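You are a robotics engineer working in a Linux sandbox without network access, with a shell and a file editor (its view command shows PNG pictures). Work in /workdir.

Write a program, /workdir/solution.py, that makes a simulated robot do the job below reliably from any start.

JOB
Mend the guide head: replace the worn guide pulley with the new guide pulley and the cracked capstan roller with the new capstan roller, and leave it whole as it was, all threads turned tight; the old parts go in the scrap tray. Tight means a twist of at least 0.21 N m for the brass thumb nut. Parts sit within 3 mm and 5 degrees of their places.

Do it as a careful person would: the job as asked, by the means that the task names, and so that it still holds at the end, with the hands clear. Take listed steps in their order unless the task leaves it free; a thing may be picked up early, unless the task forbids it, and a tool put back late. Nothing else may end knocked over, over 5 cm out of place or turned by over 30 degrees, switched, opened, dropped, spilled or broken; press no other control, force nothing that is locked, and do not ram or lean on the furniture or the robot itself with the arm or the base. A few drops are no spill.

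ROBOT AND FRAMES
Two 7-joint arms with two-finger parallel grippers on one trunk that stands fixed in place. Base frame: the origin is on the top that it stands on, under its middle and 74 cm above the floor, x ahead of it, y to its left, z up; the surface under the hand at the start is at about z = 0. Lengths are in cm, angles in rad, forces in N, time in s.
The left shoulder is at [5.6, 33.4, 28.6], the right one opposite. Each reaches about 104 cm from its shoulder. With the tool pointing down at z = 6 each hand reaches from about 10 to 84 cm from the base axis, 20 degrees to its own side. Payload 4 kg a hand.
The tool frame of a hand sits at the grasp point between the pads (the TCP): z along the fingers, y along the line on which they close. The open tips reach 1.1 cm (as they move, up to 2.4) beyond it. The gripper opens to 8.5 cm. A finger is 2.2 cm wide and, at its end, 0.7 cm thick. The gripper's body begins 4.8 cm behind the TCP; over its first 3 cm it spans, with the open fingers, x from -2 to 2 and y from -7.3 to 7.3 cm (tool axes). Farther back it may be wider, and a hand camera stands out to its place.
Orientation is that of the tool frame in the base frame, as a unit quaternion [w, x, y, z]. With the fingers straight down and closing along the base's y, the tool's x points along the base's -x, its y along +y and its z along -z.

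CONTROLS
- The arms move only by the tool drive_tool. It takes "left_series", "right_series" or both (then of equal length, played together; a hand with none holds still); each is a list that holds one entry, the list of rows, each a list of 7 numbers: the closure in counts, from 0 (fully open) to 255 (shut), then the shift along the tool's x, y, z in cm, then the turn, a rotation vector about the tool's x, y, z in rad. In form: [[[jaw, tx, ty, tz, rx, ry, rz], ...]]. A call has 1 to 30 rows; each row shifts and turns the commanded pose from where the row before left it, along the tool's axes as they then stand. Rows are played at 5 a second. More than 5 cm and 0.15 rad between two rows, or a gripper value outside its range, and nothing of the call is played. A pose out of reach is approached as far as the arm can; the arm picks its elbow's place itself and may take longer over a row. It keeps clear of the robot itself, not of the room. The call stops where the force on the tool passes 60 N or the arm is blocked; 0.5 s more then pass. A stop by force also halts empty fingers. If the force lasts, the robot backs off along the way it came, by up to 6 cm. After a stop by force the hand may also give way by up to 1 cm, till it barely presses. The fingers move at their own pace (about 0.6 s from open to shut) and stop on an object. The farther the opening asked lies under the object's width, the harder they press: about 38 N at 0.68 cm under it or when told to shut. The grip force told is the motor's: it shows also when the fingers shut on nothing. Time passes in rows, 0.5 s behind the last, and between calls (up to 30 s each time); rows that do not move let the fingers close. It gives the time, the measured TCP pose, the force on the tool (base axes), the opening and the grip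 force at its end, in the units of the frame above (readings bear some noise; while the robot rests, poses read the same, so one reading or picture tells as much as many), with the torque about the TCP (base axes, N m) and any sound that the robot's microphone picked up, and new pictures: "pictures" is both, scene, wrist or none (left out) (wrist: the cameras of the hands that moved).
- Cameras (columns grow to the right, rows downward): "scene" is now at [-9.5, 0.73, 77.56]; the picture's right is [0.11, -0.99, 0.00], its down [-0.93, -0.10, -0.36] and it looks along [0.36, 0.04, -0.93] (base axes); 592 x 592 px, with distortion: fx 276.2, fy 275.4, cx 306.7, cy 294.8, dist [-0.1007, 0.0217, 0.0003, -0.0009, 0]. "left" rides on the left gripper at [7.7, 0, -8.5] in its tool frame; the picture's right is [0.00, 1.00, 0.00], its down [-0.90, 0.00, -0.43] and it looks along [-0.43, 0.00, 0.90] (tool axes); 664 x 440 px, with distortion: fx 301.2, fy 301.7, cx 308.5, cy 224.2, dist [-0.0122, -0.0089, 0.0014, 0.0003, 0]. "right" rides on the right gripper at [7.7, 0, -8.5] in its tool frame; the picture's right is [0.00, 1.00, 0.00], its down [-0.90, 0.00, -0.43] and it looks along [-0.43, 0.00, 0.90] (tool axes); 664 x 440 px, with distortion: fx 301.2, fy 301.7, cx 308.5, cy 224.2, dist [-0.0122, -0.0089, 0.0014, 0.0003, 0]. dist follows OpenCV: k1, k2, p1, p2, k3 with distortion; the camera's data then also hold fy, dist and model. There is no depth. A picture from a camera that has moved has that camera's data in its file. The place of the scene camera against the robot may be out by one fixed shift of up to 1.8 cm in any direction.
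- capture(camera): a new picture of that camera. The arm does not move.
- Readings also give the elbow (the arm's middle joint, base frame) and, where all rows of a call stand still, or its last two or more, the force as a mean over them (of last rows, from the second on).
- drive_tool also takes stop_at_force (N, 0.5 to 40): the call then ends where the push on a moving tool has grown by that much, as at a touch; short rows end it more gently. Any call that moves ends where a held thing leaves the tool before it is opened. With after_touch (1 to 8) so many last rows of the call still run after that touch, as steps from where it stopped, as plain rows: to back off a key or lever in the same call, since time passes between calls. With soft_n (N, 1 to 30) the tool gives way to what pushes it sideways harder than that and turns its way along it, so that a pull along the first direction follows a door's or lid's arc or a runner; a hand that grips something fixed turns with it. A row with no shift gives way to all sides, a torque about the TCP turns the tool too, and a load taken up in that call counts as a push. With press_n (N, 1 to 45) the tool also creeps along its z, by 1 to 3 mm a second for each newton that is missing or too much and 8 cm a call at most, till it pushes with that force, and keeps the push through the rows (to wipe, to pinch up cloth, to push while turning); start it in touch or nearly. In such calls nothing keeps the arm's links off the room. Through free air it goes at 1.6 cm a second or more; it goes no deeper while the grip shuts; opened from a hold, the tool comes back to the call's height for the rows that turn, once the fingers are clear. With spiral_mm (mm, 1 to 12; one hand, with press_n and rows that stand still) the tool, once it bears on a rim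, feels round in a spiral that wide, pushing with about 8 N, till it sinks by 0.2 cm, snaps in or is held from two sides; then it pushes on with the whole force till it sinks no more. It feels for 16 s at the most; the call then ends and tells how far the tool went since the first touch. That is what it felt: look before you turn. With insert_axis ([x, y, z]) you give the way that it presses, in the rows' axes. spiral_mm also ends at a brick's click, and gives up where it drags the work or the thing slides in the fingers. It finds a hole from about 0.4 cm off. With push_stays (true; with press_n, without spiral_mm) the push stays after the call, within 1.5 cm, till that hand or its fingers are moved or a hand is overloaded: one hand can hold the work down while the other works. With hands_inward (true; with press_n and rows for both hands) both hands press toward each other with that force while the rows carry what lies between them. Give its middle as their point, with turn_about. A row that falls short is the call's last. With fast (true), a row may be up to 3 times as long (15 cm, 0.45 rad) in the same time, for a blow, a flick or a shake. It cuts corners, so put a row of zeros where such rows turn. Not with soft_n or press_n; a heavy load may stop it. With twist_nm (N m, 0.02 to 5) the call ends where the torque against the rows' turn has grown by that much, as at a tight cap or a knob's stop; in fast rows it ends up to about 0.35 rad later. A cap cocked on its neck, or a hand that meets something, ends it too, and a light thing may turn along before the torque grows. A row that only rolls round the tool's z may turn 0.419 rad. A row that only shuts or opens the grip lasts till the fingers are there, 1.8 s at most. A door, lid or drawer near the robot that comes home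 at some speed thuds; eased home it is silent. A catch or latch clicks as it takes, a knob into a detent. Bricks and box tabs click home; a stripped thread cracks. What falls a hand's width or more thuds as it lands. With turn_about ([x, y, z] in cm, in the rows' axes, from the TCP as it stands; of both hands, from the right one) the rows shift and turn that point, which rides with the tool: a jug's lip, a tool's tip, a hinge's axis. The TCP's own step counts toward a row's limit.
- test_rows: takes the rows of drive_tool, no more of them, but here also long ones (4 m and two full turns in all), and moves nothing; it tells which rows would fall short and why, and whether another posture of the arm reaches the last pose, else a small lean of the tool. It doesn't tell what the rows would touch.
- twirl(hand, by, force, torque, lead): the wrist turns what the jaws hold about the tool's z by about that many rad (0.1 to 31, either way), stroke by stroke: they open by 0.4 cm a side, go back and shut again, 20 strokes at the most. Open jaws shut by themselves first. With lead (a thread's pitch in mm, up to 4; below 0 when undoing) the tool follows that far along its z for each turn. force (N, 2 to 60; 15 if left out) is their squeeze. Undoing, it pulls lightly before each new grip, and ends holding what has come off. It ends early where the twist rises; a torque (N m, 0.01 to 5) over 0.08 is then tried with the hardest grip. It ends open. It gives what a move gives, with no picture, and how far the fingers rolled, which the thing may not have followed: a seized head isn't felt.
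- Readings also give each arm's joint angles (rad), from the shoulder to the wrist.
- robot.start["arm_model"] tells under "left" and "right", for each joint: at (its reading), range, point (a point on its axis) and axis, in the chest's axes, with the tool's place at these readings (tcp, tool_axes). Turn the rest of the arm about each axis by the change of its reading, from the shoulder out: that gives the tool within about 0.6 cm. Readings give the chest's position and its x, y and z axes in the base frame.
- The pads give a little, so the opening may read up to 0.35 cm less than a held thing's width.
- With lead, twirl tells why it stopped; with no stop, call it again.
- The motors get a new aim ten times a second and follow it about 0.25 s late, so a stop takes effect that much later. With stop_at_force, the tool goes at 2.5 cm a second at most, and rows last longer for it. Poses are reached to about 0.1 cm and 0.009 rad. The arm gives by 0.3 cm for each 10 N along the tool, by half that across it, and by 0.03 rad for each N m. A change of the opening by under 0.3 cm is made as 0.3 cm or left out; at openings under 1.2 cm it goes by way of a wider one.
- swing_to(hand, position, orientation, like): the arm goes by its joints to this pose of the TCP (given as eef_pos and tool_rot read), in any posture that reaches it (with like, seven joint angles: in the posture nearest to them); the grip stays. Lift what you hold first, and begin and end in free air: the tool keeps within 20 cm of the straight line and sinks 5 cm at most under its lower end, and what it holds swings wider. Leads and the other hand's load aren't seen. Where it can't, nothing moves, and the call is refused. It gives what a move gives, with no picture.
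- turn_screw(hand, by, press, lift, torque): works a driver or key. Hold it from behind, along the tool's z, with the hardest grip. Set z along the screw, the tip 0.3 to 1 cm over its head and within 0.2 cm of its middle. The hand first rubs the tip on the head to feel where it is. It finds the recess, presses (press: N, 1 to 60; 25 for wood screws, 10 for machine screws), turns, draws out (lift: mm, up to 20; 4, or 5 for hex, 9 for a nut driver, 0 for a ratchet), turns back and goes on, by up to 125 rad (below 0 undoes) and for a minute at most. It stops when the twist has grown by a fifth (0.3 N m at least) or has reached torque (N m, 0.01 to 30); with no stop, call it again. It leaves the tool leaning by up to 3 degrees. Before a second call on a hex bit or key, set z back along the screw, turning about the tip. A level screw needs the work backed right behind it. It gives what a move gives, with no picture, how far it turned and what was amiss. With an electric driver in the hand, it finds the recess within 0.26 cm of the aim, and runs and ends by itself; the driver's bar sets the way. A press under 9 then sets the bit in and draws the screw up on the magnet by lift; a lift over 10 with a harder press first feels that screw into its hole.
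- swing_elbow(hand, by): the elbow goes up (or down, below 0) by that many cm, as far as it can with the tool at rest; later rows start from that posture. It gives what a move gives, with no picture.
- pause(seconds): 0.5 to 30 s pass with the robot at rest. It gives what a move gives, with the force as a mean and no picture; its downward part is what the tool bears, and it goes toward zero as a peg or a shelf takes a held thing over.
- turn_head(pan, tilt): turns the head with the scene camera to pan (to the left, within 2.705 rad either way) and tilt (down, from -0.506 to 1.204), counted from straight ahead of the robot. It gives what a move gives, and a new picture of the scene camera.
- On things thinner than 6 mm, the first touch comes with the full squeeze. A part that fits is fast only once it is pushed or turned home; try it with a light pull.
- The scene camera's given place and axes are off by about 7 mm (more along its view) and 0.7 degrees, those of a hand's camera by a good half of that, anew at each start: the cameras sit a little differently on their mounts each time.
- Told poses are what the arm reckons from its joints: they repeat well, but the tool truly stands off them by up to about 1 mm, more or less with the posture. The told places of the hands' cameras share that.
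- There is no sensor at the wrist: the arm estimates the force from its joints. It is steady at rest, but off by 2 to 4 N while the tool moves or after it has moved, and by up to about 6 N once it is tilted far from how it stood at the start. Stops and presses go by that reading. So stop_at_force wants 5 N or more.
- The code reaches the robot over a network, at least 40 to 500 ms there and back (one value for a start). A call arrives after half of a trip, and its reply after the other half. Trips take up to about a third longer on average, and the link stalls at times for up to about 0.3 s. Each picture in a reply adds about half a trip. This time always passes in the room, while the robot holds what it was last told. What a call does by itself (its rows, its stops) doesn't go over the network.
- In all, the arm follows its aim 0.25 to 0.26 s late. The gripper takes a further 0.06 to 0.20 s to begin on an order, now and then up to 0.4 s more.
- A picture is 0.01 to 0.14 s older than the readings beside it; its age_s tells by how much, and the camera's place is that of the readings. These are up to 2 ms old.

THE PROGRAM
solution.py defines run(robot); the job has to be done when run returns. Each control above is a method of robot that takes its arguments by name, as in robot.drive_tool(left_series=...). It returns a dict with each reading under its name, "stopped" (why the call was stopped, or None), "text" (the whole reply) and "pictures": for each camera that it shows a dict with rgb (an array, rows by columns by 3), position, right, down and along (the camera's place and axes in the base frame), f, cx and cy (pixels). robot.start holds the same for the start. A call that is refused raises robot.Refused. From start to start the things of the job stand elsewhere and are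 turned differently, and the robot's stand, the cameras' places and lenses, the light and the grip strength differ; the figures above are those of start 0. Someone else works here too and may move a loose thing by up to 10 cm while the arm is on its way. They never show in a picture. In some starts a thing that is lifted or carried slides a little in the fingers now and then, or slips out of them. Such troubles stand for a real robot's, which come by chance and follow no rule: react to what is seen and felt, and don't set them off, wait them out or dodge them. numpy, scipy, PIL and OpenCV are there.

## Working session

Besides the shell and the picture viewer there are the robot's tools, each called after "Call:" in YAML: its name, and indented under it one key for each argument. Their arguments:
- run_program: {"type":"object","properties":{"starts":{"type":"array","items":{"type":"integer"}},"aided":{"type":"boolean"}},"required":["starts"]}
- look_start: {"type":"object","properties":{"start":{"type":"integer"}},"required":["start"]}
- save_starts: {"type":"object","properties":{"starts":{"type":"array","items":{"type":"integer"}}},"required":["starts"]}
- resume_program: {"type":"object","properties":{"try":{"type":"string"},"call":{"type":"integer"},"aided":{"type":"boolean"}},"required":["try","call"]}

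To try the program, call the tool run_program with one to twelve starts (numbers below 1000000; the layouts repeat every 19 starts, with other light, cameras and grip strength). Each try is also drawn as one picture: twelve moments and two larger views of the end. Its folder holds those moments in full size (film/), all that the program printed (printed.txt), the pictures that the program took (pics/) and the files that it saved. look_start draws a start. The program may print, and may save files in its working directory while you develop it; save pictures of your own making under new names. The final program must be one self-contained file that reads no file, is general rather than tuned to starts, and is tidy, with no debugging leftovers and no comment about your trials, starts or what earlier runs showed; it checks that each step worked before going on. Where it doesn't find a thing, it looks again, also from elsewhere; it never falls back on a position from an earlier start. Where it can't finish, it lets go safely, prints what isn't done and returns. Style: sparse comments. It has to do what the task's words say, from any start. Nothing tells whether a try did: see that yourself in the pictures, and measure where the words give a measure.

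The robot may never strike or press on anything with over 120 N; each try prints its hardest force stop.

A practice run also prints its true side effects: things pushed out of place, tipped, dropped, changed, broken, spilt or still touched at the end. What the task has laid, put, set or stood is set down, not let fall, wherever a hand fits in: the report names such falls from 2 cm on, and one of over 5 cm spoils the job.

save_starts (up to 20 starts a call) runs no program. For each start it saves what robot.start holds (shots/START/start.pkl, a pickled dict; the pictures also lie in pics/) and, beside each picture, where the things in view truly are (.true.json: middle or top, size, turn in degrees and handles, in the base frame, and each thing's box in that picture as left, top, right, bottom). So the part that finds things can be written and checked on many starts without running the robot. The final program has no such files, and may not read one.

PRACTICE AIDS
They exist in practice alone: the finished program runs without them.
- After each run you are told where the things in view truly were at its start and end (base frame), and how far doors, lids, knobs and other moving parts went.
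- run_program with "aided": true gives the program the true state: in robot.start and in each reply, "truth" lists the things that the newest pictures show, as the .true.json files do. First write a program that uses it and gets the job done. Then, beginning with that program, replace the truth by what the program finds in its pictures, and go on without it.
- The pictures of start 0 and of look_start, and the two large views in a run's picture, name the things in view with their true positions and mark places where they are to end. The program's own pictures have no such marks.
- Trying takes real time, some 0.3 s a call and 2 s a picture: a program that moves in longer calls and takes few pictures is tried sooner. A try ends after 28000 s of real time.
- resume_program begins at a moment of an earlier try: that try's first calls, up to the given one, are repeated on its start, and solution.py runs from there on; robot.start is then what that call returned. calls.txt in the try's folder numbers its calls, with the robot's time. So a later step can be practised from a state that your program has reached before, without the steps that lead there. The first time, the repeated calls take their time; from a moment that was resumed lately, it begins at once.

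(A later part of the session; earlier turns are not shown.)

Call:
run_program:
  starts: [57,59,60,62,63,66,70,71,72,73,74,75]
  aided: true

```text
start 57: the program ran to its end; ended at 904 s after 471 calls; force stops 0; side effects: none; picture: runs/031_start57/film.png
truly, at the start (base frame, cm): guide pulley middle [30.5, 10.8, 2.3], turned -90.0 degrees; capstan roller middle [30.3, -11.5, 1.1], turned -94.0 degrees; guide pulley middle [44.6, -7.6, 1.1], turned 57.0 degrees; bridge bar middle [30.5, 5.0, 4.1], turned -90.0 degrees; brass thumb nut middle [30.5, 15.0, 5.3], turned -90.0 degrees; brass thumb nut middle [30.5, -5.0, 5.3], turned -90.0 degrees; worn guide pulley middle [30.5, -0.8, 2.3], turned -90.0 degrees; cracked capstan roller middle [30.5, 5.0, 2.3], turned -90.0 degrees; scrap tray top [31.0, 29.0, 0.4], turned -90.0 degrees; leaflet middle [61.6, 2.1, 13.3], turned -96.0 degrees; scrap tray middle [31.0, 29.0, 1.8], turned -90.0 degrees; guide head plate middle [30.5, 5.0, 2.7], turned -90.0 degrees; clamp knob middle [34.0, 51.5, 1.0], turned 0.0 degrees; unpolished connector middle [24.0, 47.1, 3.6], turned -90.0 degrees; unpolished connector middle [24.0, 50.3, 3.6], turned -90.0 degrees; unpolished connector middle [24.0, 53.5, 3.6], turned -90.0 degrees
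truly, at the end (base frame, cm): guide pulley middle [30.4, 10.4, 2.3], turned -90.0 degrees; capstan roller middle [30.3, 4.6, 2.3], turned -94.0 degrees; guide pulley middle [30.3, -1.2, 2.3], turned 57.0 degrees; bridge bar middle [30.4, 4.6, 4.1], turned -90.0 degrees; brass thumb nut middle [30.4, 14.6, 5.3], turned 69.0 degrees; brass thumb nut middle [30.3, -5.4, 5.3], turned 54.0 degrees; worn guide pulley middle [28.4, 26.8, 1.5], turned -90.0 degrees; cracked capstan roller middle [33.7, 31.3, 1.5], turned -90.0 degrees; scrap tray top [31.0, 29.0, 0.4], turned -90.0 degrees; unpolished connector middle [24.0, 59.9, 3.6], turned -90.0 degrees; eight-way polishing jig middle [30.5, 75.0, 5.6], turned -90.0 degrees; brass collar middle [34.0, 60.5, 0.6], turned 0.0 degrees; leaflet middle [56.9, 75.0, 13.3], turned -90.0 degrees; unpolished connector middle [24.0, 50.3, 3.6], turned -90.0 degrees; clamp knob middle [34.0, 51.5, 1.0], turned 0.0 degrees; unpolished connector middle [24.0, 47.1, 3.6], turned -90.0 degrees
set_aside bridge bar: it slipped out of the fingers
set_aside bridge bar: it has slid down onto its seat
The guide head is mended.

start 59: the program ran to its end; ended at 967 s after 453 calls; force stops 0; side effects: none; picture: runs/031_start59/film.png
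truly, at the start (base frame, cm): guide pulley middle [30.5, 15.8, 2.3], turned -90.0 degrees; capstan roller middle [29.3, -12.0, 1.1], turned -62.0 degrees; guide pulley middle [40.3, -11.8, 1.1], turned 30.0 degrees; bridge bar middle [30.5, 10.0, 4.1], turned -90.0 degrees; brass thumb nut middle [30.5, 20.0, 5.3], turned -90.0 degrees; brass thumb nut middle [30.5, 0.0, 5.3], turned -90.0 degrees; worn guide pulley middle [30.5, 4.2, 2.3], turned -90.0 degrees; cracked capstan roller middle [30.5, 10.0, 2.3], turned -90.0 degrees; scrap tray top [31.0, 34.0, 0.4], turned -90.0 degrees; leaflet middle [54.2, 17.0, 13.3], turned -98.0 degrees; scrap tray middle [31.0, 34.0, 1.8], turned -90.0 degrees; guide head plate middle [30.5, 10.0, 2.7], turned -90.0 degrees; clamp knob middle [34.0, 56.5, 1.0], turned 0.0 degrees; brass collar middle [34.0, 65.5, 0.6], turned 0.0 degrees
truly, at the end (base frame, cm): guide pulley middle [30.5, 15.6, 2.3], turned -91.0 degrees; capstan roller middle [30.5, 9.9, 2.3], turned -63.0 degrees; guide pulley middle [30.5, 4.0, 2.3], turned 31.0 degrees; bridge bar middle [30.5, 9.9, 4.1], turned -91.0 degrees; brass thumb nut middle [30.6, 19.8, 5.3], turned 78.0 degrees; brass thumb nut middle [30.4, -0.2, 5.3], turned 11.0 degrees; worn guide pulley middle [28.3, 31.7, 1.5], turned -90.0 degrees; cracked capstan roller middle [33.6, 36.1, 1.5], turned -90.0 degrees; scrap tray top [31.0, 34.0, 0.4], turned -90.0 degrees; unpolished connector middle [24.0, 61.7, 3.6], turned -90.0 degrees; unpolished connector middle [24.0, 58.5, 3.6], turned -90.0 degrees; brass collar middle [34.0, 65.5, 0.6], turned 0.0 degrees; unpolished connector middle [24.0, 55.3, 3.6], turned -90.0 degrees; clamp knob middle [34.0, 56.5, 1.0], turned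 0.0 degrees; unpolished connector middle [24.0, 52.1, 3.6], turned -90.0 degrees; eight-way polishing jig middle [30.5, 80.0, 5.6], turned -90.0 degrees
mount new guide pulley: it is not where it was seen
The guide head is mended.

start 60: the program ran to its end; ended at 1036 s after 563 calls; force stops 0; side effects: none; picture: runs/031_start60/film.png
truly, at the start (base frame, cm): guide pulley middle [30.5, 20.8, 2.3], turned -90.0 degrees; capstan roller middle [18.2, -4.0, 1.1], turned -36.0 degrees; guide pulley middle [18.1, -12.5, 1.1], turned -146.0 degrees; bridge bar middle [30.5, 15.0, 4.1], turned -90.0 degrees; brass thumb nut middle [30.5, 25.0, 5.3], turned -90.0 degrees; brass thumb nut middle [30.5, 5.0, 5.3], turned -90.0 degrees; worn guide pulley middle [30.5, 9.2, 2.3], turned -90.0 degrees; cracked capstan roller middle [30.5, 15.0, 2.3], turned -90.0 degrees; scrap tray top [31.0, 39.0, 0.4], turned -90.0 degrees; leaflet middle [55.7, 12.3, 13.3], turned -78.0 degrees; guide head plate middle [30.5, 15.0, 2.7], turned -90.0 degrees; clamp knob middle [34.0, 61.5, 1.0], turned 0.0 degrees; brass collar middle [34.0, 70.5, 0.6], turned 0.0 degrees; unpolished connector middle [24.0, 63.5, 3.6], turned -90.0 degrees; unpolished connector middle [24.0, 60.3, 3.6], turned -90.0 degrees; unpolished connector middle [24.0, 66.7, 3.6], turned -90.0 degrees
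truly, at the end (base frame, cm): guide pulley middle [30.7, 20.5, 2.3], turned -91.0 degrees; capstan roller middle [30.6, 14.7, 2.3], turned -51.0 degrees; guide pulley middle [30.5, 8.9, 2.3], turned -146.0 degrees; bridge bar middle [30.6, 14.7, 4.1], turned 89.0 degrees; brass thumb nut middle [30.8, 24.7, 5.3], turned 85.0 degrees; brass thumb nut middle [30.5, 4.7, 5.3], turned -145.0 degrees; worn guide pulley middle [28.3, 36.8, 1.5], turned -90.0 degrees; cracked capstan roller middle [33.7, 41.1, 1.5], turned -90.0 degrees; scrap tray top [31.0, 39.0, 0.4], turned -90.0 degrees; unpolished connector middle [24.0, 66.7, 3.6], turned -90.0 degrees; unpolished connector middle [24.0, 63.5, 3.6], turned -90.0 degrees; unpolished connector middle [24.0, 69.9, 3.6], turned -90.0 degrees; unpolished connector middle [24.0, 60.3, 3.6], turned -90.0 degrees; clamp knob middle [34.0, 61.5, 1.0], turned 0.0 degrees; unpolished connector middle [24.0, 57.1, 3.6], turned -90.0 degrees; brass collar middle [34.0, 70.5, 0.6], turned 0.0 degrees
mount bridge bar: it slipped out of the fingers
screw_on brass thumb nut: it slipped out of the fingers
The guide head is mended.

start 62: the program ran to its end; ended at 829 s after 474 calls; force stops 1, the hardest at 86 N; side effects: gh base was pushed out of place; picture: runs/031_start62/film.png
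truly, at the start (base frame, cm): guide pulley middle [30.5, 0.8, 2.3], turned -90.0 degrees; capstan roller middle [41.6, -6.9, 1.1], turned 117.0 degrees; guide pulley middle [25.8, -21.5, 1.1], turned -26.0 degrees; bridge bar middle [30.5, -5.0, 4.1], turned -90.0 degrees; brass thumb nut middle [30.5, 5.0, 5.3], turned -90.0 degrees; brass thumb nut middle [30.5, -15.0, 5.3], turned -90.0 degrees; worn guide pulley middle [30.5, -10.8, 2.3], turned -90.0 degrees; cracked capstan roller middle [30.5, -5.0, 2.3], turned -90.0 degrees; scrap tray top [31.0, 19.0, 0.4], turned -90.0 degrees; leaflet middle [61.3, 1.0, 13.3], turned -96.0 degrees; scrap tray middle [31.0, 19.0, 1.8], turned -90.0 degrees; guide head plate middle [30.5, -5.0, 2.7], turned -90.0 degrees; unpolished connector middle [24.0, 37.1, 3.6], turned -90.0 degrees; clamp knob middle [34.0, 41.5, 1.0], turned 0.0 degrees; unpolished connector middle [24.0, 40.3, 3.6], turned -90.0 degrees
truly, at the end (base frame, cm): guide pulley middle [6.1, -7.7, 2.3], turned 30.0 degrees; capstan roller middle [11.5, -5.4, 2.3], turned -141.0 degrees; guide pulley middle [16.9, -3.2, 2.3], turned 38.0 degrees; bridge bar middle [11.5, -5.5, 4.1], turned 23.0 degrees; brass thumb nut middle [2.3, -9.2, 5.9], turned 133.0 degrees; brass thumb nut middle [20.8, -1.7, 5.3], turned -34.0 degrees; worn guide pulley middle [28.4, 16.9, 1.5], turned -90.0 degrees; cracked capstan roller middle [33.7, 21.2, 1.5], turned -90.0 degrees; scrap tray top [31.0, 19.0, 0.4], turned -90.0 degrees; eight-way polishing jig middle [30.5, 65.0, 5.6], turned -90.0 degrees; leaflet middle [56.9, 65.0, 13.3], turned -90.0 degrees; unpolished connector middle [24.0, 49.9, 3.6], turned -90.0 degrees; brass collar middle [34.0, 50.5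, 0.6], turned 0.0 degrees; unpolished connector middle [24.0, 46.7, 3.6], turned -90.0 degrees; star clamp middle [35.0, 82.0, 1.7], turned -80.0 degrees; unpolished connector middle [24.0, 43.5, 3.6], turned -90.0 degrees
screw_on brass thumb nut: the thread did not catch
screw_on brass thumb nut: it slipped out of the fingers
screw_on brass thumb nut: the arm was stopped: stopped in row 6 (right hand): the force on the tool passed its limit at 86 N (the readings are from after the stop); the commanded pose is now the measured one
screw_on brass thumb nut: the plate could not be measured
screw_on brass thumb nut: the plate could not be measured
screw_on brass thumb nut: the plate could not be measured
screw_on brass thumb nut: the plate could not be measured
screw_on brass thumb nut: the plate could not be measured
Not done: screw a thumb nut tight; check the finished work

start 63: the program ran to its end; ended at 906 s after 463 calls; force stops 0; side effects: none; picture: runs/031_start63/film.png
truly, at the start (base frame, cm): guide pulley middle [25.5, -4.2, 2.3], turned -90.0 degrees; capstan roller middle [22.6, -31.2, 1.1], turned -156.0 degrees; guide pulley middle [15.2, -1.3, 1.1], turned -133.0 degrees; bridge bar middle [25.5, -10.0, 4.1], turned -90.0 degrees; brass thumb nut middle [25.5, 0.0, 5.3], turned -90.0 degrees; brass thumb nut middle [25.5, -20.0, 5.3], turned -90.0 degrees; worn guide pulley middle [25.5, -15.8, 2.3], turned -90.0 degrees; cracked capstan roller middle [25.5, -10.0, 2.3], turned -90.0 degrees; scrap tray top [26.0, 14.0, 0.4], turned -90.0 degrees; leaflet middle [47.1, -21.0, 13.3], turned -98.0 degrees; scrap tray middle [26.0, 14.0, 1.8], turned -90.0 degrees; guide head plate middle [25.5, -10.0, 2.7], turned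 -90.0 degrees; clamp knob middle [29.0, 36.5, 1.0], turned 0.0 degrees; unpolished connector middle [19.0, 32.1, 3.6], turned -90.0 degrees
truly, at the end (base frame, cm): guide pulley middle [25.3, -4.7, 2.3], turned -90.0 degrees; capstan roller middle [25.3, -10.4, 2.3], turned -111.0 degrees; guide pulley middle [25.3, -16.2, 2.3], turned 151.0 degrees; bridge bar middle [25.3, -10.4, 4.1], turned -90.0 degrees; brass thumb nut middle [25.2, -0.4, 5.3], turned 66.0 degrees; brass thumb nut middle [25.3, -20.4, 5.3], turned 27.0 degrees; worn guide pulley middle [23.0, 11.9, 1.5], turned -90.0 degrees; cracked capstan roller middle [28.7, 16.2, 1.5], turned -90.0 degrees; scrap tray top [26.0, 14.0, 0.4], turned -90.0 degrees; leaflet middle [51.9, 60.0, 13.3], turned -90.0 degrees; eight-way polishing jig middle [25.5, 60.0, 5.6], turned -90.0 degrees; unpolished connector middle [19.0, 78.3, 3.6], turned -90.0 degrees; unpolished connector middle [19.0, 81.5, 3.6], turned -90.0 degrees; brass collar middle [29.0, 45.5, 0.6], turned 0.0 degrees; unpolished connector middle [19.0, 84.7, 3.6], turned -90.0 degrees; unpolished connector middle [19.0, 87.9, 3.6], turned -90.0 degrees
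The guide head is mended.

start 66: the program ran to its end; ended at 862 s after 420 calls; force stops 0; side effects: gh base tipped; gh base was pushed out of place; picture: runs/031_start66/film.png
truly, at the start (base frame, cm): guide pulley middle [30.5, 15.8, 2.3], turned -90.0 degrees; capstan roller middle [7.8, 8.1, 1.1], turned -2.0 degrees; guide pulley middle [41.9, 1.5, 1.1], turned -180.0 degrees; bridge bar middle [30.5, 10.0, 4.1], turned -90.0 degrees; brass thumb nut middle [30.5, 20.0, 5.3], turned -90.0 degrees; brass thumb nut middle [30.5, 0.0, 5.3], turned -90.0 degrees; worn guide pulley middle [30.5, 4.2, 2.3], turned -90.0 degrees; cracked capstan roller middle [30.5, 10.0, 2.3], turned -90.0 degrees; scrap tray top [31.0, 34.0, 0.4], turned -90.0 degrees; leaflet middle [58.4, 10.3, 13.3], turned -86.0 degrees; scrap tray middle [31.0, 34.0, 1.8], turned -90.0 degrees; guide head plate middle [30.5, 10.0, 2.7], turned -90.0 degrees; clamp knob middle [34.0, 56.5, 1.0], turned 0.0 degrees; unpolished connector middle [24.0, 52.1, 3.6], turned -90.0 degrees; brass collar middle [34.0, 65.5, 0.6], turned 0.0 degrees
truly, at the end (base frame, cm): guide pulley middle [31.1, 11.1, 2.5], turned 88.0 degrees; guide pulley middle [32.0, 22.6, 3.4], turned 163.0 degrees; bridge bar middle [31.6, 17.0, 1.4], turned 85.0 degrees; brass thumb nut middle [17.0, 14.2, 0.8], turned -13.0 degrees; worn guide pulley middle [28.5, 32.1, 1.5], turned -88.0 degrees; cracked capstan roller middle [33.7, 36.6, 1.5], turned -89.0 degrees; scrap tray top [31.0, 34.4, 0.4], turned -89.0 degrees; unpolished connector middle [24.0, 64.9, 3.6], turned -90.0 degrees; unpolished connector middle [24.0, 61.7, 3.6], turned -90.0 degrees; unpolished connector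 middle [24.0, 58.5, 3.6], turned -90.0 degrees; brass collar middle [34.0, 65.5, 0.6], turned 0.0 degrees; unpolished connector middle [24.0, 55.3, 3.6], turned -90.0 degrees; clamp knob middle [34.0, 56.5, 1.0], turned 0.0 degrees; unpolished connector middle [24.0, 52.1, 3.6], turned -90.0 degrees; eight-way polishing jig middle [30.5, 80.0, 5.6], turned -90.0 degrees; leaflet middle [56.9, 80.0, 13.3], turned -90.0 degrees
set_aside bridge bar: it slipped out of the fingers
screw_on brass thumb nut: the thread did not catch
screw_on brass thumb nut: it slipped out of the fingers
screw_on brass thumb nut: the plate could not be measured
screw_on brass thumb nut: the plate could not be measured
screw_on brass thumb nut: the plate could not be measured
screw_on brass thumb nut: the plate could not be measured
screw_on brass thumb nut: the plate could not be measured
screw_on brass thumb nut: the plate could not be measured
Not done: screw a thumb nut tight; screw a thumb nut tight; check the finished work

start 70: the program ran to its end; ended at 949 s after 548 calls; force stops 0; side effects: none; picture: runs/031_start70/film.png
truly, at the start (base frame, cm): guide pulley middle [25.5, 5.8, 2.3], turned -90.0 degrees; capstan roller middle [26.7, -19.8, 1.1], turned 139.0 degrees; guide pulley middle [16.0, -22.7, 1.1], turned 14.0 degrees; bridge bar middle [25.5, 0.0, 4.1], turned -90.0 degrees; brass thumb nut middle [25.5, 10.0, 5.3], turned -90.0 degrees; brass thumb nut middle [25.5, -10.0, 5.3], turned -90.0 degrees; worn guide pulley middle [25.5, -5.8, 2.3], turned -90.0 degrees; cracked capstan roller middle [25.5, 0.0, 2.3], turned -90.0 degrees; scrap tray top [26.0, 24.0, 0.4], turned -90.0 degrees; leaflet middle [52.6, -10.8, 13.3],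 turned -78.0 degrees; scrap tray middle [26.0, 24.0, 1.8], turned -90.0 degrees; clamp knob middle [29.0, 46.5, 1.0], turned 0.0 degrees; patching chart middle [84.1, -13.0, 13.3], turned 90.0 degrees; guide head plate middle [25.5, 0.0, 2.7], turned -90.0 degrees
truly, at the end (base frame, cm): guide pulley middle [25.3, 5.4, 2.3], turned -90.0 degrees; capstan roller middle [25.2, -0.4, 2.3], turned 6.0 degrees; guide pulley middle [25.2, -6.2, 2.3], turned -117.0 degrees; bridge bar middle [25.1, -0.4, 4.1], turned -90.0 degrees; brass thumb nut middle [25.3, 9.6, 5.3], turned 104.0 degrees; brass thumb nut middle [25.1, -10.4, 5.3], turned 19.0 degrees; worn guide pulley middle [23.2, 21.7, 1.5], turned -89.0 degrees; cracked capstan roller middle [28.7, 26.1, 1.5], turned -90.0 degrees; scrap tray top [26.0, 24.0, 0.4], turned -90.0 degrees; leaflet middle [51.9, 70.0, 13.3], turned -90.0 degrees; eight-way polishing jig middle [25.5, 70.0, 5.6], turned -90.0 degrees; brass collar middle [29.0, 55.5, 0.6], turned 0.0 degrees; clamp knob middle [29.0, 46.5, 1.0], turned 0.0 degrees; unpolished connector middle [19.0, 85.1, 3.6], turned -90.0 degrees; unpolished connector middle [19.0, 42.1, 3.6], turned -90.0 degrees; unpolished connector middle [19.0, 88.3, 3.6], turned -90.0 degrees
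mount new guide pulley: it slipped out of the fingers
mount new capstan roller: it slipped out of the fingers
The guide head is mended.

start 71: the program ran to its end; ended at 981 s after 455 calls; force stops 0; side effects: none; picture: runs/031_start71/film.png
truly, at the start (base frame, cm): guide pulley middle [25.5, 20.8, 2.3], turned -90.0 degrees; capstan roller middle [13.2, 10.5, 1.1], turned -45.0 degrees; guide pulley middle [35.0, 18.5, 1.1], turned -158.0 degrees; bridge bar middle [25.5, 15.0, 4.1], turned -90.0 degrees; brass thumb nut middle [25.5, 25.0, 5.3], turned -90.0 degrees; brass thumb nut middle [25.5, 5.0, 5.3], turned -90.0 degrees; worn guide pulley middle [25.5, 9.2, 2.3], turned -90.0 degrees; cracked capstan roller middle [25.5, 15.0, 2.3], turned -90.0 degrees; scrap tray top [26.0, 39.0, 0.4], turned -90.0 degrees; leaflet middle [54.0, 10.9, 13.3], turned -81.0 degrees; clamp knob middle [29.0, 61.5, 1.0], turned 0.0 degrees; leaflet middle [51.9, 85.0, 13.3], turned -90.0 degrees; brass collar middle [29.0, 70.5, 0.6], turned 0.0 degrees; guide head plate middle [25.5, 15.0, 2.7], turned -90.0 degrees; eight-way polishing jig middle [25.5, 85.0, 5.6], turned -90.0 degrees; scrap tray middle [26.0, 39.0, 1.8], turned -90.0 degrees
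truly, at the end (base frame, cm): guide pulley middle [25.5, 20.3, 2.3], turned -90.0 degrees; capstan roller middle [25.4, 14.6, 2.3], turned -45.0 degrees; guide pulley middle [25.4, 8.7, 2.3], turned -84.0 degrees; bridge bar middle [25.4, 14.6, 4.1], turned -90.0 degrees; brass thumb nut middle [25.5, 24.6, 5.3], turned 80.0 degrees; brass thumb nut middle [25.4, 4.6, 5.3], turned 68.0 degrees; worn guide pulley middle [23.4, 36.8, 1.5], turned -90.0 degrees; cracked capstan roller middle [28.7, 41.2, 1.5], turned -90.0 degrees; scrap tray top [26.0, 39.0, 0.4], turned -90.0 degrees; clamp knob middle [29.0, 61.5, 1.0], turned 0.0 degrees; unpolished connector middle [19.0, 63.5, 3.6], turned -90.0 degrees; brass collar middle [29.0, 70.5, 0.6], turned 0.0 degrees; unpolished connector middle [19.0, 60.3, 3.6], turned -90.0 degrees; leaflet middle [51.9, 85.0, 13.3], turned -90.0 degrees; eight-way polishing jig middle [25.5, 85.0, 5.6], turned -90.0 degrees
The guide head is mended.

start 72: the program ran to its end; ended at 600 s after 366 calls; force stops 0; side effects: gh base was pushed out of place; picture: runs/031_start72/film.png
truly, at the start (base frame, cm): guide pulley middle [30.5, 5.8, 2.3], turned -90.0 degrees; capstan roller middle [31.8, -28.9, 1.1], turned 126.0 degrees; guide pulley middle [40.1, 8.0, 1.1], turned 165.0 degrees; bridge bar middle [30.5, 0.0, 4.1], turned -90.0 degrees; brass thumb nut middle [30.5, 10.0, 5.3], turned -90.0 degrees; brass thumb nut middle [30.5, -10.0, 5.3], turned -90.0 degrees; worn guide pulley middle [30.5, -5.8, 2.3], turned -90.0 degrees; cracked capstan roller middle [30.5, 0.0, 2.3], turned -90.0 degrees; scrap tray top [31.0, 24.0, 0.4], turned -90.0 degrees; leaflet middle [58.4, -8.9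, 13.3], turned -93.0 degrees; scrap tray middle [31.0, 24.0, 1.8], turned -90.0 degrees; guide head plate middle [30.5, 0.0, 2.7], turned -90.0 degrees; clamp knob middle [34.0, 46.5, 1.0], turned 0.0 degrees; unpolished connector middle [24.0, 42.1, 3.6], turned -90.0 degrees; unpolished connector middle [24.0, 45.3, 3.6], turned -90.0 degrees; unpolished connector middle [24.0, 48.5, 3.6], turned -90.0 degrees
truly, at the end (base frame, cm): guide pulley middle [33.4, -17.2, 2.3], turned -91.0 degrees; capstan roller middle [33.3, -22.9, 2.3], turned 120.0 degrees; guide pulley middle [33.1, -28.8, 2.3], turned -119.0 degrees; bridge bar middle [33.3, -23.0, 4.1], turned -91.0 degrees; brass thumb nut middle [17.1, 10.3, 0.8], turned -16.0 degrees; brass thumb nut middle [33.1, -32.9, 5.9], turned -37.0 degrees; worn guide pulley middle [28.4, 21.7, 1.5], turned -89.0 degrees; cracked capstan roller middle [33.7, 26.2, 1.5], turned -90.0 degrees; scrap tray top [31.0, 24.0, 0.4], turned -90.0 degrees; eight-way polishing jig middle [30.5, 70.0, 5.6], turned -90.0 degrees; unpolished connector middle [24.0, 54.9, 3.6], turned -90.0 degrees; leaflet middle [56.9, 70.0, 13.3], turned -90.0 degrees; brass collar middle [34.0, 55.5, 0.6], turned 0.0 degrees; unpolished connector middle [24.0, 51.7, 3.6], turned -90.0 degrees; unpolished connector middle [24.0, 48.5, 3.6], turned -90.0 degrees; clamp knob middle [34.0, 46.5, 1.0], turned 0.0 degrees
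screw_on brass thumb nut: the thread did not catch
screw_on brass thumb nut: it slipped out of the fingers
screw_on brass thumb nut: the plate could not be measured
screw_on brass thumb nut: the plate could not be measured
screw_on brass thumb nut: the plate could not be measured
screw_on brass thumb nut: the plate could not be measured
screw_on brass thumb nut: the plate could not be measured
screw_on brass thumb nut: the plate could not be measured
Not done: screw a thumb nut tight; screw a thumb nut tight; check the finished work

start 73: the program ran to its end; ended at 975 s after 529 calls; force stops 0; side effects: none; picture: runs/031_start73/film.png
truly, at the start (base frame, cm): guide pulley middle [25.5, 20.8, 2.3], turned -90.0 degrees; capstan roller middle [14.4, 11.3, 1.1], turned 18.0 degrees; guide pulley middle [19.7, -4.3, 1.1], turned -32.0 degrees; bridge bar middle [25.5, 15.0, 4.1], turned -90.0 degrees; brass thumb nut middle [25.5, 25.0, 5.3], turned -90.0 degrees; brass thumb nut middle [25.5, 5.0, 5.3], turned -90.0 degrees; worn guide pulley middle [25.5, 9.2, 2.3], turned -90.0 degrees; cracked capstan roller middle [25.5, 15.0, 2.3], turned -90.0 degrees; scrap tray top [26.0, 39.0, 0.4], turned -90.0 degrees; leaflet middle [48.9, 23.4, 13.3], turned -93.0 degrees; scrap tray middle [26.0, 39.0, 1.8], turned -90.0 degrees; guide head plate middle [25.5, 15.0, 2.7], turned -90.0 degrees; clamp knob middle [29.0, 61.5, 1.0], turned 0.0 degrees; brass collar middle [29.0, 70.5, 0.6], turned 0.0 degrees
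truly, at the end (base frame, cm): guide pulley middle [25.2, 20.5, 2.3], turned -88.0 degrees; capstan roller middle [25.2, 14.7, 2.3], turned 64.0 degrees; guide pulley middle [25.2, 8.9, 2.3], turned 27.0 degrees; bridge bar middle [25.2, 14.7, 4.1], turned -91.0 degrees; brass thumb nut middle [25.3, 24.7, 5.3], turned -158.0 degrees; brass thumb nut middle [25.2, 4.7, 5.3], turned 70.0 degrees; worn guide pulley middle [23.3, 36.9, 1.5], turned -89.0 degrees; cracked capstan roller middle [28.8, 41.2, 1.5], turned -90.0 degrees; scrap tray top [26.0, 39.1, 0.4], turned -90.0 degrees; clamp knob middle [29.0, 61.5, 1.0], turned 0.0 degrees; brass collar middle [29.0, 70.5, 0.6], turned 0.0 degrees; leaflet middle [51.9, 85.0, 13.3], turned -90.0 degrees; eight-way polishing jig middle [25.5, 85.0, 5.6], turned -90.0 degrees
set_aside brass thumb nut: it slipped out of the fingers
mount new guide pulley: it is not where it was seen
screw_on brass thumb nut: it slipped out of the fingers
The guide head is mended.

start 74: the program ran to its end; ended at 878 s after 458 calls; force stops 0; side effects: gh base was pushed out of place; picture: runs/031_start74/film.png
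truly, at the start (base frame, cm): guide pulley middle [25.5, 5.8, 2.3], turned -90.0 degrees; capstan roller middle [15.7, 0.8, 1.1], turned -11.0 degrees; guide pulley middle [31.7, -20.7, 1.1], turned 172.0 degrees; bridge bar middle [25.5, 0.0, 4.1], turned -90.0 degrees; brass thumb nut middle [25.5, 10.0, 5.3], turned -90.0 degrees; brass thumb nut middle [25.5, -10.0, 5.3], turned -90.0 degrees; worn guide pulley middle [25.5, -5.8, 2.3], turned -90.0 degrees; cracked capstan roller middle [25.5, 0.0, 2.3], turned -90.0 degrees; scrap tray top [26.0, 24.0, 0.4], turned -90.0 degrees; leaflet middle [52.7, -10.7, 13.3], turned -88.0 degrees; scrap tray middle [26.0, 24.0, 1.8], turned -90.0 degrees; guide head plate middle [25.5, 0.0, 2.7], turned -90.0 degrees; clamp knob middle [29.0, 46.5, 1.0], turned 0.0 degrees; unpolished connector middle [19.0, 42.1, 3.6], turned -90.0 degrees; brass collar middle [29.0, 55.5, 0.6], turned 0.0 degrees; patching chart middle [84.1, -13.0, 13.3], turned 90.0 degrees
truly, at the end (base frame, cm): guide pulley middle [30.1, -5.1, 2.3], turned -72.0 degrees; capstan roller middle [31.9, -10.6, 2.3], turned 81.0 degrees; guide pulley middle [33.7, -16.1, 2.3], turned -175.0 degrees; bridge bar middle [31.9, -10.7, 4.1], turned -72.0 degrees; brass thumb nut middle [12.0, 10.5, 0.8], turned -18.0 degrees; brass thumb nut middle [35.0, -20.2, 5.9], turned 5.0 degrees; worn guide pulley middle [23.3, 22.0, 1.5], turned -90.0 degrees; cracked capstan roller middle [28.6, 26.3, 1.5], turned -90.0 degrees; scrap tray top [26.0, 24.0, 0.4], turned -90.0 degrees; leaflet middle [51.9, 70.0, 13.3], turned -90.0 degrees; eight-way polishing jig middle [25.5, 70.0, 5.6], turned -90.0 degrees; brass collar middle [29.0, 55.5, 0.6],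 turned 0.0 degrees; clamp knob middle [29.0, 46.5, 1.0], turned 0.0 degrees; star clamp middle [30.0, 87.0, 1.7], turned -80.0 degrees; unpolished connector middle [19.0, 42.1, 3.6], turned -90.0 degrees
screw_on brass thumb nut: the thread did not catch
screw_on brass thumb nut: it slipped out of the fingers
screw_on brass thumb nut: it is wedged
screw_on brass thumb nut: it is wedged
screw_on brass thumb nut: it is wedged
screw_on brass thumb nut: it is wedged
screw_on brass thumb nut: it is wedged
screw_on brass thumb nut: it is wedged
Not done: screw a thumb nut tight; screw a thumb nut tight; check the finished work

start 75: the program ran to its end; ended at 1895 s after 850 calls; force stops 0; side effects: none; picture: runs/031_start75/film.png
truly, at the start (base frame, cm): guide pulley middle [20.5, 5.8, 2.3], turned -90.0 degrees; capstan roller middle [4.9, -23.4, 1.1], turned 88.0 degrees; guide pulley middle [33.4, -3.0, 1.1], turned 127.0 degrees; bridge bar middle [20.5, 0.0, 4.1], turned -90.0 degrees; brass thumb nut middle [20.5, 10.0, 5.3], turned -90.0 degrees; brass thumb nut middle [20.5, -10.0, 5.3], turned -90.0 degrees; worn guide pulley middle [20.5, -5.8, 2.3], turned -90.0 degrees; cracked capstan roller middle [20.5, 0.0, 2.3], turned -90.0 degrees; scrap tray top [21.0, 24.0, 0.4], turned -90.0 degrees; leaflet middle [50.6, 2.1, 13.3], turned -94.0 degrees; guide head plate middle [20.5, 0.0, 2.7], turned -90.0 degrees; clamp knob middle [24.0, 46.5, 1.0], turned 0.0 degrees; scrap tray middle [21.0, 24.0, 1.8], turned -90.0 degrees; patching chart middle [79.1, -13.0, 13.3], turned 90.0 degrees; brass collar middle [24.0, 55.5, 0.6], turned 0.0 degrees; leaflet middle [46.9, 70.0, 13.3], turned -90.0 degrees
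truly, at the end (base frame, cm): guide pulley middle [20.4, 5.6, 2.3], turned -90.0 degrees; capstan roller middle [4.9, -23.4, 1.1], turned 88.0 degrees; guide pulley middle [20.5, -6.0, 2.3], turned 172.0 degrees; bridge bar middle [36.9, -28.8, 0.5], turned -60.0 degrees; brass thumb nut middle [32.5, 10.4, 0.8], turned 42.0 degrees; brass thumb nut middle [31.0, -13.5, 0.8], turned 29.0 degrees; worn guide pulley middle [18.4, 21.7, 1.5], turned -90.0 degrees; cracked capstan roller middle [23.8, 26.1, 1.5], turned -90.0 degrees; scrap tray top [21.0, 24.0, 0.4], turned -90.0 degrees; leaflet middle [46.9, 70.0, 13.3], turned -90.0 degrees; eight-way polishing jig middle [20.5, 70.0, 5.6], turned -90.0 degrees; brass collar middle [24.0, 55.5, 0.6], turned 0.0 degrees; unpolished connector middle [14.0, 54.9, 3.6], turned -90.0 degrees; unpolished connector middle [14.0, 51.7, 3.6], turned -90.0 degrees; clamp knob middle [24.0, 46.5, 1.0], turned 0.0 degrees; unpolished connector middle [14.0, 45.3, 3.6], turned -90.0 degrees
mount new capstan roller: it is not where it was seen
looking for the new capstan roller: it cannot be seen from two sides
mount new capstan roller: it is not where it was seen
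looking for the new capstan roller: it cannot be seen from two sides
looking for the new capstan roller: the arm fell short
mount new capstan roller: it was not found
looking for the new capstan roller: it cannot be seen from two sides
mount new capstan roller: it was not found
looking for the new capstan roller: it cannot be seen from two sides
mount new capstan roller: it was not found
looking for the new capstan roller: it cannot be seen from two sides
mount new capstan roller: it was not found
looking for the new capstan roller: it cannot be seen from two sides
mount new capstan roller: it was not found
looking for the new capstan roller: it cannot be seen from two sides
mount new capstan roller: it was not found
Not done: fit the new capstan roller; refit the bridge bar; screw a thumb nut tight; screw a thumb nut tight; check the finished work
```

```bash
cd /workdir; for s in 62 66 72 74; do echo == $s; grep -n -B8 -A10 "did not catch" runs/031_start$s/log.txt | cut -c1-220 | head -24; done; echo; grep -h -A1 " first " runs/031_start{57,59,60,63,70,71,73}/log.txt runs/025*/log.txt | grep -v '^--' | cut -c1-150
```

```text
== 62
146-[382 696s] spot brass thumb nut True from z 9.59 [18.34  8.56  0.  ] q 1.00 err [-0.16  0.06 -0.05] tilt 0 yaw -13.0
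147-[384 698s] spot brass thumb nut True from z 4.85 [18.34  8.56  0.  ] q 1.00 err [-0.16  0.06 -0.05] tilt 0 yaw -13.0
148-[386 700s] spot brass thumb nut True from z 2.58 [18.34  8.55  0.  ] q 1.00 err [-0.16  0.05 -0.05] tilt 0 yaw -13.0
149-[390 708s] inspect True [0.01 0.05 2.61] was [-0.06 -0.    2.61] tilt [-0.04  0.37] q 0.98 w 2.68 err [-0.18  0.09 -0.02] tilt 0 yaw 86.0
150-[395 714s] touch True 5.25 [ 0.09 -0.01  0.65] [-0.1 -2.2 -1.8]
151-[396 714s] press 5.25 [ 1.  -0.7 -0.6]
152-[398 722s] first 5.14 [-0.02 -0.02  0.54] [-3.7 -1.1 -0.1] [25.0, -15.29, 61.7]
153-[402 728s] pull False -4.30 0.35
154:PRINT screw_on brass thumb nut: the thread did not catch
155-[402 728s] RECOVER
156-   # 410 742.00 stopped in row 9 (right hand): the held thing left the tool; the commanded pose is now the measured one [30.22, -3.8, 26.03] [33.01, 65.17, 38.03]
157-PRINT screw_on brass thumb nut: it slipped out of the fingers
158-[410 742s] RECOVER
159-   # 412 744.80 stopped in row 6 (right hand): the force on the tool passed its limit at 86 N (the readings are from after the stop); the commanded pose is now the measured one [30.06, 4.32, 25.85] [33.0, 65.18, 38.0
160-PRINT screw_on brass thumb nut: the arm was stopped: stopped in row 6 (right hand): the force on the tool passed its limit at 86 N (the readings are from after the stop); the commanded pose is now the measured one
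161-[412 745s] RECOVER
162-   # 416 749.70 heard: thud [25.4, 0.69, 37.95] [33.0, 65.17, 38.04]
163-   ! 417 swing_to [0.766, 0.333, -0.026, 1.218, 0.01, 1.593, 0.028] [37.8, -1.14, 37.99]
164-PRINT screw_on brass thumb nut: the plate could not be measured
== 66
127-[323 693s] spot brass thumb nut True from z 9.55 [34.98 -8.12  0.  ] q 1.00 err [-0.02 -0.02 -0.05] tilt 0 yaw -13.0
128-[325 695s] spot brass thumb nut True from z 4.93 [34.95 -8.12  0.  ] q 1.00 err [-0.05 -0.02 -0.05] tilt 0 yaw -13.0
129-[327 698s] spot brass thumb nut True from z 2.55 [34.96 -8.09  0.  ] q 1.00 err [-0.04  0.01 -0.05] tilt 0 yaw -13.0
130-[331 706s] inspect True [ 0.   -0.09  2.73] was [0.08 0.   2.57] tilt [0.43 0.08] q 0.97 w 2.69 err [ 0.08 -0.07 -0.15] tilt 0 yaw 82.0
131-[336 713s] touch True 5.20 [ 0.08 -0.04  0.6 ] [-1.7 -0.3  0.4]
132-[337 714s] press 5.00 [ 0.4 -2.  -0.6]
133-[339 723s] first 4.92 [0.17 0.06 0.32] [ 0.9  4.1 -4.3] [18.1, -13.81, 64.0]
134-[343 730s] pull False -4.30 0.41
135:PRINT screw_on brass thumb nut: the thread did not catch
136-[343 730s] RECOVER
137-   # 351 746.80 stopped in row 9 (right hand): the held thing left the tool; the commanded pose is now the measured one [30.49, 6.29, 26.17] [32.99, 65.19, 37.98]
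138-PRINT screw_on brass thumb nut: it slipped out of the fingers
139-[351 747s] RECOVER
140-   # 352 748.10 heard: thud [30.48, 6.32, 26.21] [33.0, 65.19, 37.97]
141-PRINT screw_on brass thumb nut: the plate could not be measured
142-[362 765s] RECOVER
143-PRINT screw_on brass thumb nut: the plate could not be measured
144-[373 782s] RECOVER
145-PRINT screw_on brass thumb nut: the plate could not be measured
== 72
105-[269 474s] spot brass thumb nut True from z 9.53 [ 35.11 -18.11   0.  ] q 1.00 err [ 0.01 -0.01 -0.05] tilt 0 yaw -15.0
106-[271 475s] spot brass thumb nut True from z 4.79 [ 35.09 -18.11   0.  ] q 1.00 err [-0.01 -0.01 -0.05] tilt 0 yaw -15.0
107-[273 476s] spot brass thumb nut True from z 2.60 [ 35.11 -18.15   0.  ] q 1.00 err [ 0.01 -0.05 -0.05] tilt 0 yaw -15.0
108-[277 482s] inspect True [ 0.1  -0.01  2.64] was [-0.04  0.    2.64] tilt [-1.22  0.29] q 0.93 w 2.69 err [-0.   -0.06  0.03] tilt 0 yaw 70.0
109-[282 487s] touch True 5.39 [ 0.04 -0.08  0.79] [-1.3 -0.3  0.1]
110-[283 488s] press 5.23 [-1.1  0.6  0.5]
111-[285 496s] first 5.15 [0.09 0.   0.55] [ 1.9  1.2 -3.3] [15.99, -16.4, 65.98]
112-[289 501s] pull False -4.00 0.34
113:PRINT screw_on brass thumb nut: the thread did not catch
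114-[289 501s] RECOVER
115-   # 297 514.70 stopped in row 9 (right hand): the held thing left the tool; the commanded pose is now the measured one [30.73, -5.88, 26.05] [33.03, 65.17, 37.97]
116-PRINT screw_on brass thumb nut: it slipped out of the fingers
117-[297 515s] RECOVER
118-   # 298 515.70 heard: thud [30.72, -5.85, 26.09] [33.02, 65.19, 37.96]
119-PRINT screw_on brass thumb nut: the plate could not be measured
120-[308 529s] RECOVER
121-PRINT screw_on brass thumb nut: the plate could not be measured
122-[319 542s] RECOVER
123-PRINT screw_on brass thumb nut: the plate could not be measured
== 74
105-[269 482s] spot brass thumb nut True from z 9.56 [36.07 -4.32  0.  ] q 1.00 err [-0.03  0.18 -0.05] tilt 0 yaw 62.0
106-[271 483s] spot brass thumb nut True from z 4.95 [36.05 -4.34  0.  ] q 0.88 err [-0.05  0.16 -0.05] tilt 0 yaw 62.0
107-[273 485s] spot brass thumb nut True from z 2.55 [36.07 -4.34  0.  ] q 0.98 err [-0.03  0.16 -0.05] tilt 0 yaw 62.0
108-[277 489s] inspect True [0.09 0.08 2.59] was [ 0.05 -0.    2.59] tilt [-1.29  0.59] q 0.97 w 2.75 err [-0.06  0.15  0.06] tilt 1 yaw 94.0
109-[282 494s] touch True 5.40 [-0.02  0.07  0.8 ] [ 0.9 -0.4 -0.4]
110-[283 495s] press 5.21 [ 0.6 -0.4 -1.8]
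111-[285 503s] first 5.15 [0.   0.07 0.55] [-0.6  1.1 -4.8] [13.51, -17.19, 66.8]
112-[289 508s] pull False -4.10 0.42
113:PRINT screw_on brass thumb nut: the thread did not catch
114-[289 508s] RECOVER
115-   # 297 521.70 heard: thud | stopped in row 7 (right hand): the held thing left the tool; the commanded pose is now the measured one [27.89, -5.16, 26.13] [33.04, 65.11, 37.99]
116-PRINT screw_on brass thumb nut: it slipped out of the fingers
117-[297 522s] RECOVER
118-[304 532s] plate [ 31.96 -10.23] 288.50 seat moved [ 9.48 -9.69]
119-[315 548s] study brass thumb nut [27.89 -5.16  0.  ] 6 False q 0.49 err [-7.11 14.64 -5.15] tilt 0 yaw 15.0
120-[324 590s] study brass thumb nut [ 36.97 -23.81   0.  ] 3 False q 0.40 err [ 1.97 -4.01 -5.15] tilt 0 yaw 15.0
121-[337 627s] study brass thumb nut [ 32.56 -20.43   0.  ] 3 True q 0.89 [ 35.09 -19.7    5.85] [-0.02  0.01  1.  ] fallen True err [ 0.09  0.1  -0.05] tilt 0 yaw 15.0
122-[338 627s] grip right turn 0.00 lean 0.00 along 0 open 4.70 room 1.50 cost 0.28
123-PRINT screw_on brass thumb nut: it is wedged

[315 590s] first 5.14 [ 0.06 -0.01  0.54] [ 0.2 -0.6  0.4] [11.0, -9.41, 63.1]
[319 594s] pull True 4.20 -0.11
[397 749s] first 5.11 [-0.01 -0.07  0.51] [-2.2  0.2  3.2] [32.78, -12.7, 53.92]
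[401 754s] pull True -0.10 -0.10
[297 624s] first 5.12 [0.09 0.04 0.52] [ 1.5  3.4 -3.6] [15.3, -11.91, 63.79]
[301 630s] pull True 1.50 -0.08
[379 799s] first 5.12 [0.06 0.11 0.52] [-2.2  2.6  4. ] [32.39, -9.61, 51.51]
[383 805s] pull True 0.30 -0.09
[407 732s] first 5.14 [0.02 0.06 0.54] [-2.3  0.5  1.2] [29.19, -18.42, 60.5]
[411 737s] pull True 1.60 -0.12
[489 885s] first 5.12 [-0.07  0.11  0.52] [-2.1  1.4  3.3] [32.19, -5.9, 47.4]
[493 890s] pull True 1.10 -0.11
[305 591s] first 5.17 [0.07 0.   0.57] [ 0.1 -1.4  1.1] [12.01, -16.6, 66.91]
[309 596s] pull True 4.80 -0.10
[387 748s] first 5.18 [-0.07  0.04  0.58] [-1.8  0.   3. ] [23.98, -19.3, 64.08]
[391 753s] pull True 3.10 -0.10
[382 642s] first 5.09 [0.05 0.01 0.49] [-0.4 -0.8  0.2] [3.5, -5.29, 60.2]
[386 646s] pull True 3.30 -0.10
[474 805s] first 5.12 [ 0.07 -0.04  0.52] [ 2.  -1.4  2.9] [30.39, -15.11, 57.81]
[478 810s] pull True 2.70 -0.10
[294 625s] first 5.13 [0.21 0.02 0.53] [2.4 1.7 0.6] [19.81, -14.11, 63.61]
[298 631s] pull True 1.60 -0.11
[376 800s] first 5.14 [0.09 0.04 0.54] [-1.   0.4  3.5] [29.31, -5.08, 49.69]
[380 806s] pull True 2.50 -0.10
[368 660s] first 5.12 [0.06 0.06 0.52] [ 1.4  1.3 -3.8] [16.41, -12.4, 63.81]
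[372 665s] pull True 0.90 -0.09
[455 821s] first 5.00 [ 0.18 -0.01  0.4 ] [ 2.3 -0.1  3.7] [30.91, -5.22, 47.99]
[459 826s] pull True 0.40 -0.11
[350 633s] first 5.45 [0.06 0.   0.85] [ 0.  -0.7  3.4] [11.81, -8.9, 62.59]
[354 638s] pull True 1.40 -0.10
[432 788s] first 4.94 [-0.03  0.07  0.34] [0.4 2.3 2.2] [33.9, -9.18, 49.19]
[436 793s] pull True 2.40 -0.10
[809 1386s] first 5.14 [ 0.07 -0.16  0.54] [ 2.1 -2.2  1.2] [23.49, -16.0, 62.89]
[813 1391s] pull True 1.60 -0.10
[896 1568s] first 5.41 [ 0.05 -0.07  0.81] [ 1.  -5.4  5.7] [29.2, -4.79, 49.39]
[900 1574s] pull True -1.40 -0.09
[411 763s] first 5.07 [-0.05  0.03  0.47] [-4.2 -0.7 -1.4] [8.3, -0.51, 55.2]
[415 768s] pull True 3.90 -0.08
[493 928s] first 5.09 [-0.09 -0.03  0.49] [-3.6 -1.3  2.5] [26.41, -16.31, 61.39]
[497 933s] pull True 0.90 -0.08
[318 621s] first 5.14 [ 0.01 -0.05  0.54] [-1.8 -3.1  3.9] [17.61, -16.01, 65.3]
[322 627s] pull True 1.60 -0.10
[400 788s] first 5.13 [ 0.02 -0.05  0.53] [-0.3 -0.5  3.4] [30.81, -12.41, 55.59]
[404 793s] pull True 2.50 -0.10
[332 628s] first 5.12 [ 0.1  -0.08  0.52] [ 3.2 -1.6  2. ] [18.8, -13.5, 63.61]
[336 633s] pull True 1.80 -0.10
[429 816s] first 5.14 [ 0.04 -0.05  0.54] [ 1.1 -1.6  3.6] [32.49, -5.71, 46.7]
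[433 822s] pull True 2.50 -0.10
[288 506s] first 5.03 [0.07 0.04 0.43] [0.4 1.7 1.1] [13.49, -12.2, 64.41]
[292 510s] pull True 1.80 -0.09
[370 651s] first 5.10 [0.07 0.1  0.5 ] [-1.7  0.9 -0.4] [30.3, -11.8, 55.61]
[374 656s] pull True 1.40 -0.11
```

```bash
cd /workdir; for f in runs/031*/log.txt runs/025*/log.txt; do grep -A1 " undo " $f | grep " pull " | awk '{printf "%s %s %s | ", $4,$5,$6}'; echo; done; grep -h " undo " runs/031_start72/log.txt | cut -c1-120 | head -12; grep -A14 " first " runs/031_start71/log.txt | cut -c1-150 | head -32
```

```text
False -0.30 0.75 | False -1.10 0.67 | 
False -1.50 0.64 | False -0.20 0.72 | 
False -0.90 0.65 | False -0.40 0.67 | 
False 0.10 0.65 | False -1.20 0.58 | 
False -0.60 0.68 | False 0.50 0.66 | 
False -0.50 0.64 | False -0.30 0.62 | 
False -0.20 0.65 | False -0.10 0.69 | 
False -1.00 0.60 | False -1.20 0.66 | 
False 0.40 0.65 | False -0.80 0.67 | 
False -0.50 0.59 | False -0.20 0.60 | 
False -1.50 0.68 | False -1.40 0.59 | 
False 2.00 0.67 | False -0.60 0.63 | 
False -3.10 0.73 | False -0.30 0.68 | 
False 0.20 0.69 | False 0.50 0.59 | 
False -1.00 0.69 | False 0.80 0.62 | 
False -0.50 0.67 | False -1.90 0.63 | 
False -1.50 0.75 | False 0.60 0.59 | 
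False -1.80 0.68 | False 0.80 0.62 | 
False -1.50 0.60 | False -1.70 0.68 | 
False -1.30 0.69 | False -0.30 0.68 | 
[26 59s] undo 0.74 [-0.01 -0.02  2.68] 2.75 [-1.4 -0.7  0.6] 1.20
[29 68s] undo 1.47 [-0.07 -0.07  2.8 ] 2.69 [-3.  -0.8  1.2] 2.31
[32 78s] undo 2.21 [ 0.12 -0.17  2.79] 2.69 [-2.9 -2.2 -0.6] 2.29
[35 87s] undo 2.94 [ 0.05 -0.1   2.87] 2.72 [ 0.  -0.2 -2.8] 2.30
[38 96s] undo 3.68 [-0.1  -0.16  2.96] 2.75 [-2.6 -1.7 -3.3] 2.37
[41 106s] undo 4.42 [-0.02 -0.13  3.07] 2.75 [-2.5 -3.6  0.7] 2.34
[44 116s] undo 5.15 [-0.06 -0.03  3.16] 2.75 [-3.9 -0.9 -0.7] 2.33
[47 125s] undo 5.89 [ 0.05 -0.11  3.25] 2.75 [-1.9 -4.2 -0.9] 2.24
[50 136s] undo 6.62 [0.06 0.01 3.27] 2.69 [ 1.2  0.2 -0.3] 2.29
[69 173s] undo 0.74 [-0.06  0.    2.7 ] 2.69 [-2.9 -0.4  0.2] 1.48
[72 182s] undo 1.47 [-0.04  0.02  2.74] 2.69 [-2.4  0.3  0.1] 2.42
[75 192s] undo 2.21 [ 0.11 -0.08  2.81] 2.69 [-0.1 -2.5 -2. ] 2.22
[294 625s] first 5.13 [0.21 0.02 0.53] [2.4 1.7 0.6] [19.81, -14.11, 63.61]
[298 631s] pull True 1.60 -0.11
[303 644s] spin [-0.02  0.1   2.69] [-2.9 -0.2  0.1] [-0.11, -1.2, 55.5] 40.70
[307 655s] spin [-0.09  0.    2.66] [ 0.1 -1.8  2. ] [-0.78, -0.69, 54.7] 41.00
[311 666s] spin [-0.09  0.06  2.66] [-3.2  0.2  2.1] [0.0, -1.4, 55.8] 40.80
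[315 677s] spin [-0.13  0.05  2.59] [0.9 0.8 1.4] [0.7, -1.88, 56.4] 40.80
[319 688s] spin [-0.05  0.06  2.63] [-1.3  1.4  1.7] [-1.71, 0.21, 53.3] 40.60
[323 700s] spin [-0.06  0.02  2.59] [-1.1  1.8  0.6] [-1.61, 0.11, 53.41] 40.60
[327 712s] spin [-0.1   0.03  2.56] [-0.1  0.2  0.3] [2.0, -2.81, 57.59] 40.20
[331 720s] test 25.00 [0.03 0.03 2.66] [-0.6  4.5 -0.7] False [20.29, -13.78, 63.2]
   # 336 729.50 stopped in row 2 (right hand): the torque grew by the amount asked; the commanded pose is now the measured one [25.5, 4.49, 7.21] [32.
[336 730s] test 2.12 [-0.05 -0.04  2.61] [-1.3  0.8  0.3] True [35.3, -19.69, 55.69]
   # 341 740.20 stopped in row 2 (right hand): the torque grew by the amount asked; the commanded pose is now the measured one [25.43, 4.56, 7.22] [32
[341 740s] test 2.04 [-0.12  0.03  2.62] [-0.4  1.3  0.6] True [40.98, -20.6, 48.41]
   # 346 751.30 stopped in row 5 (right hand): the torque grew by the amount asked; the commanded pose is now the measured one [25.52, 4.44, 7.19] [32
--
[376 800s] first 5.14 [0.09 0.04 0.54] [-1.   0.4  3.5] [29.31, -5.08, 49.69]
[380 806s] pull True 2.50 -0.10
[385 821s] spin [0.08 0.08 2.72] [0.9 2.2 1.5] [4.21, 3.9, 48.72] 41.00
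[389 832s] spin [-0.01 -0.04  2.67] [1.1 0.  0.9] [1.8, 5.19, 45.8] 40.30
[393 845s] spin [-0.    0.07  2.68] [-1.3  3.5  1.6] [2.3, 4.91, 46.41] 41.30
[397 857s] spin [-0.02  0.05  2.66] [-1.2 -0.5  1.6] [4.21, 3.99, 48.49] 40.80
[401 869s] spin [-0.06  0.03  2.61] [ 0.4 -0.9  0. ] [2.79, 4.72, 47.11] 40.60
[405 882s] spin [-0.07  0.04  2.67] [-0.3  2.8  2.2] [3.11, 4.48, 47.5] 40.20
[409 894s] spin [-0.05  0.08  2.66] [-1.4  3.   1.2] [2.79, 4.69, 46.99] 41.20
[413 902s] test 25.00 [-0.01  0.05  2.69] [0.7 0.9 0.1] False [33.19, -5.29, 44.91]
   # 418 913.20 stopped in row 2 (right hand): the torque grew by the amount asked; the commanded pose is now the measured one [25.56, 24.45, 7.29] [3
[418 913s] test 1.44 [ 0.01 -0.02  2.69] [-1.9  1.  -1.1] True [35.0, -5.21, 41.31]
[423 923s] test 25.00 [-0.03  0.    2.64] [-0.4  0.9 -0.1] False [35.09, -5.41, 41.31]
   # 428 933.40 stopped in row 5 (right hand): the torque grew by the amount asked; the commanded pose is now the measured one [25.53, 24.5, 7.36] [32
[428 933s] test 24.44 [-0.02  0.03  2.76] [-0.2 -0.5 -0.6] True [35.29, -5.31, 40.69]
```

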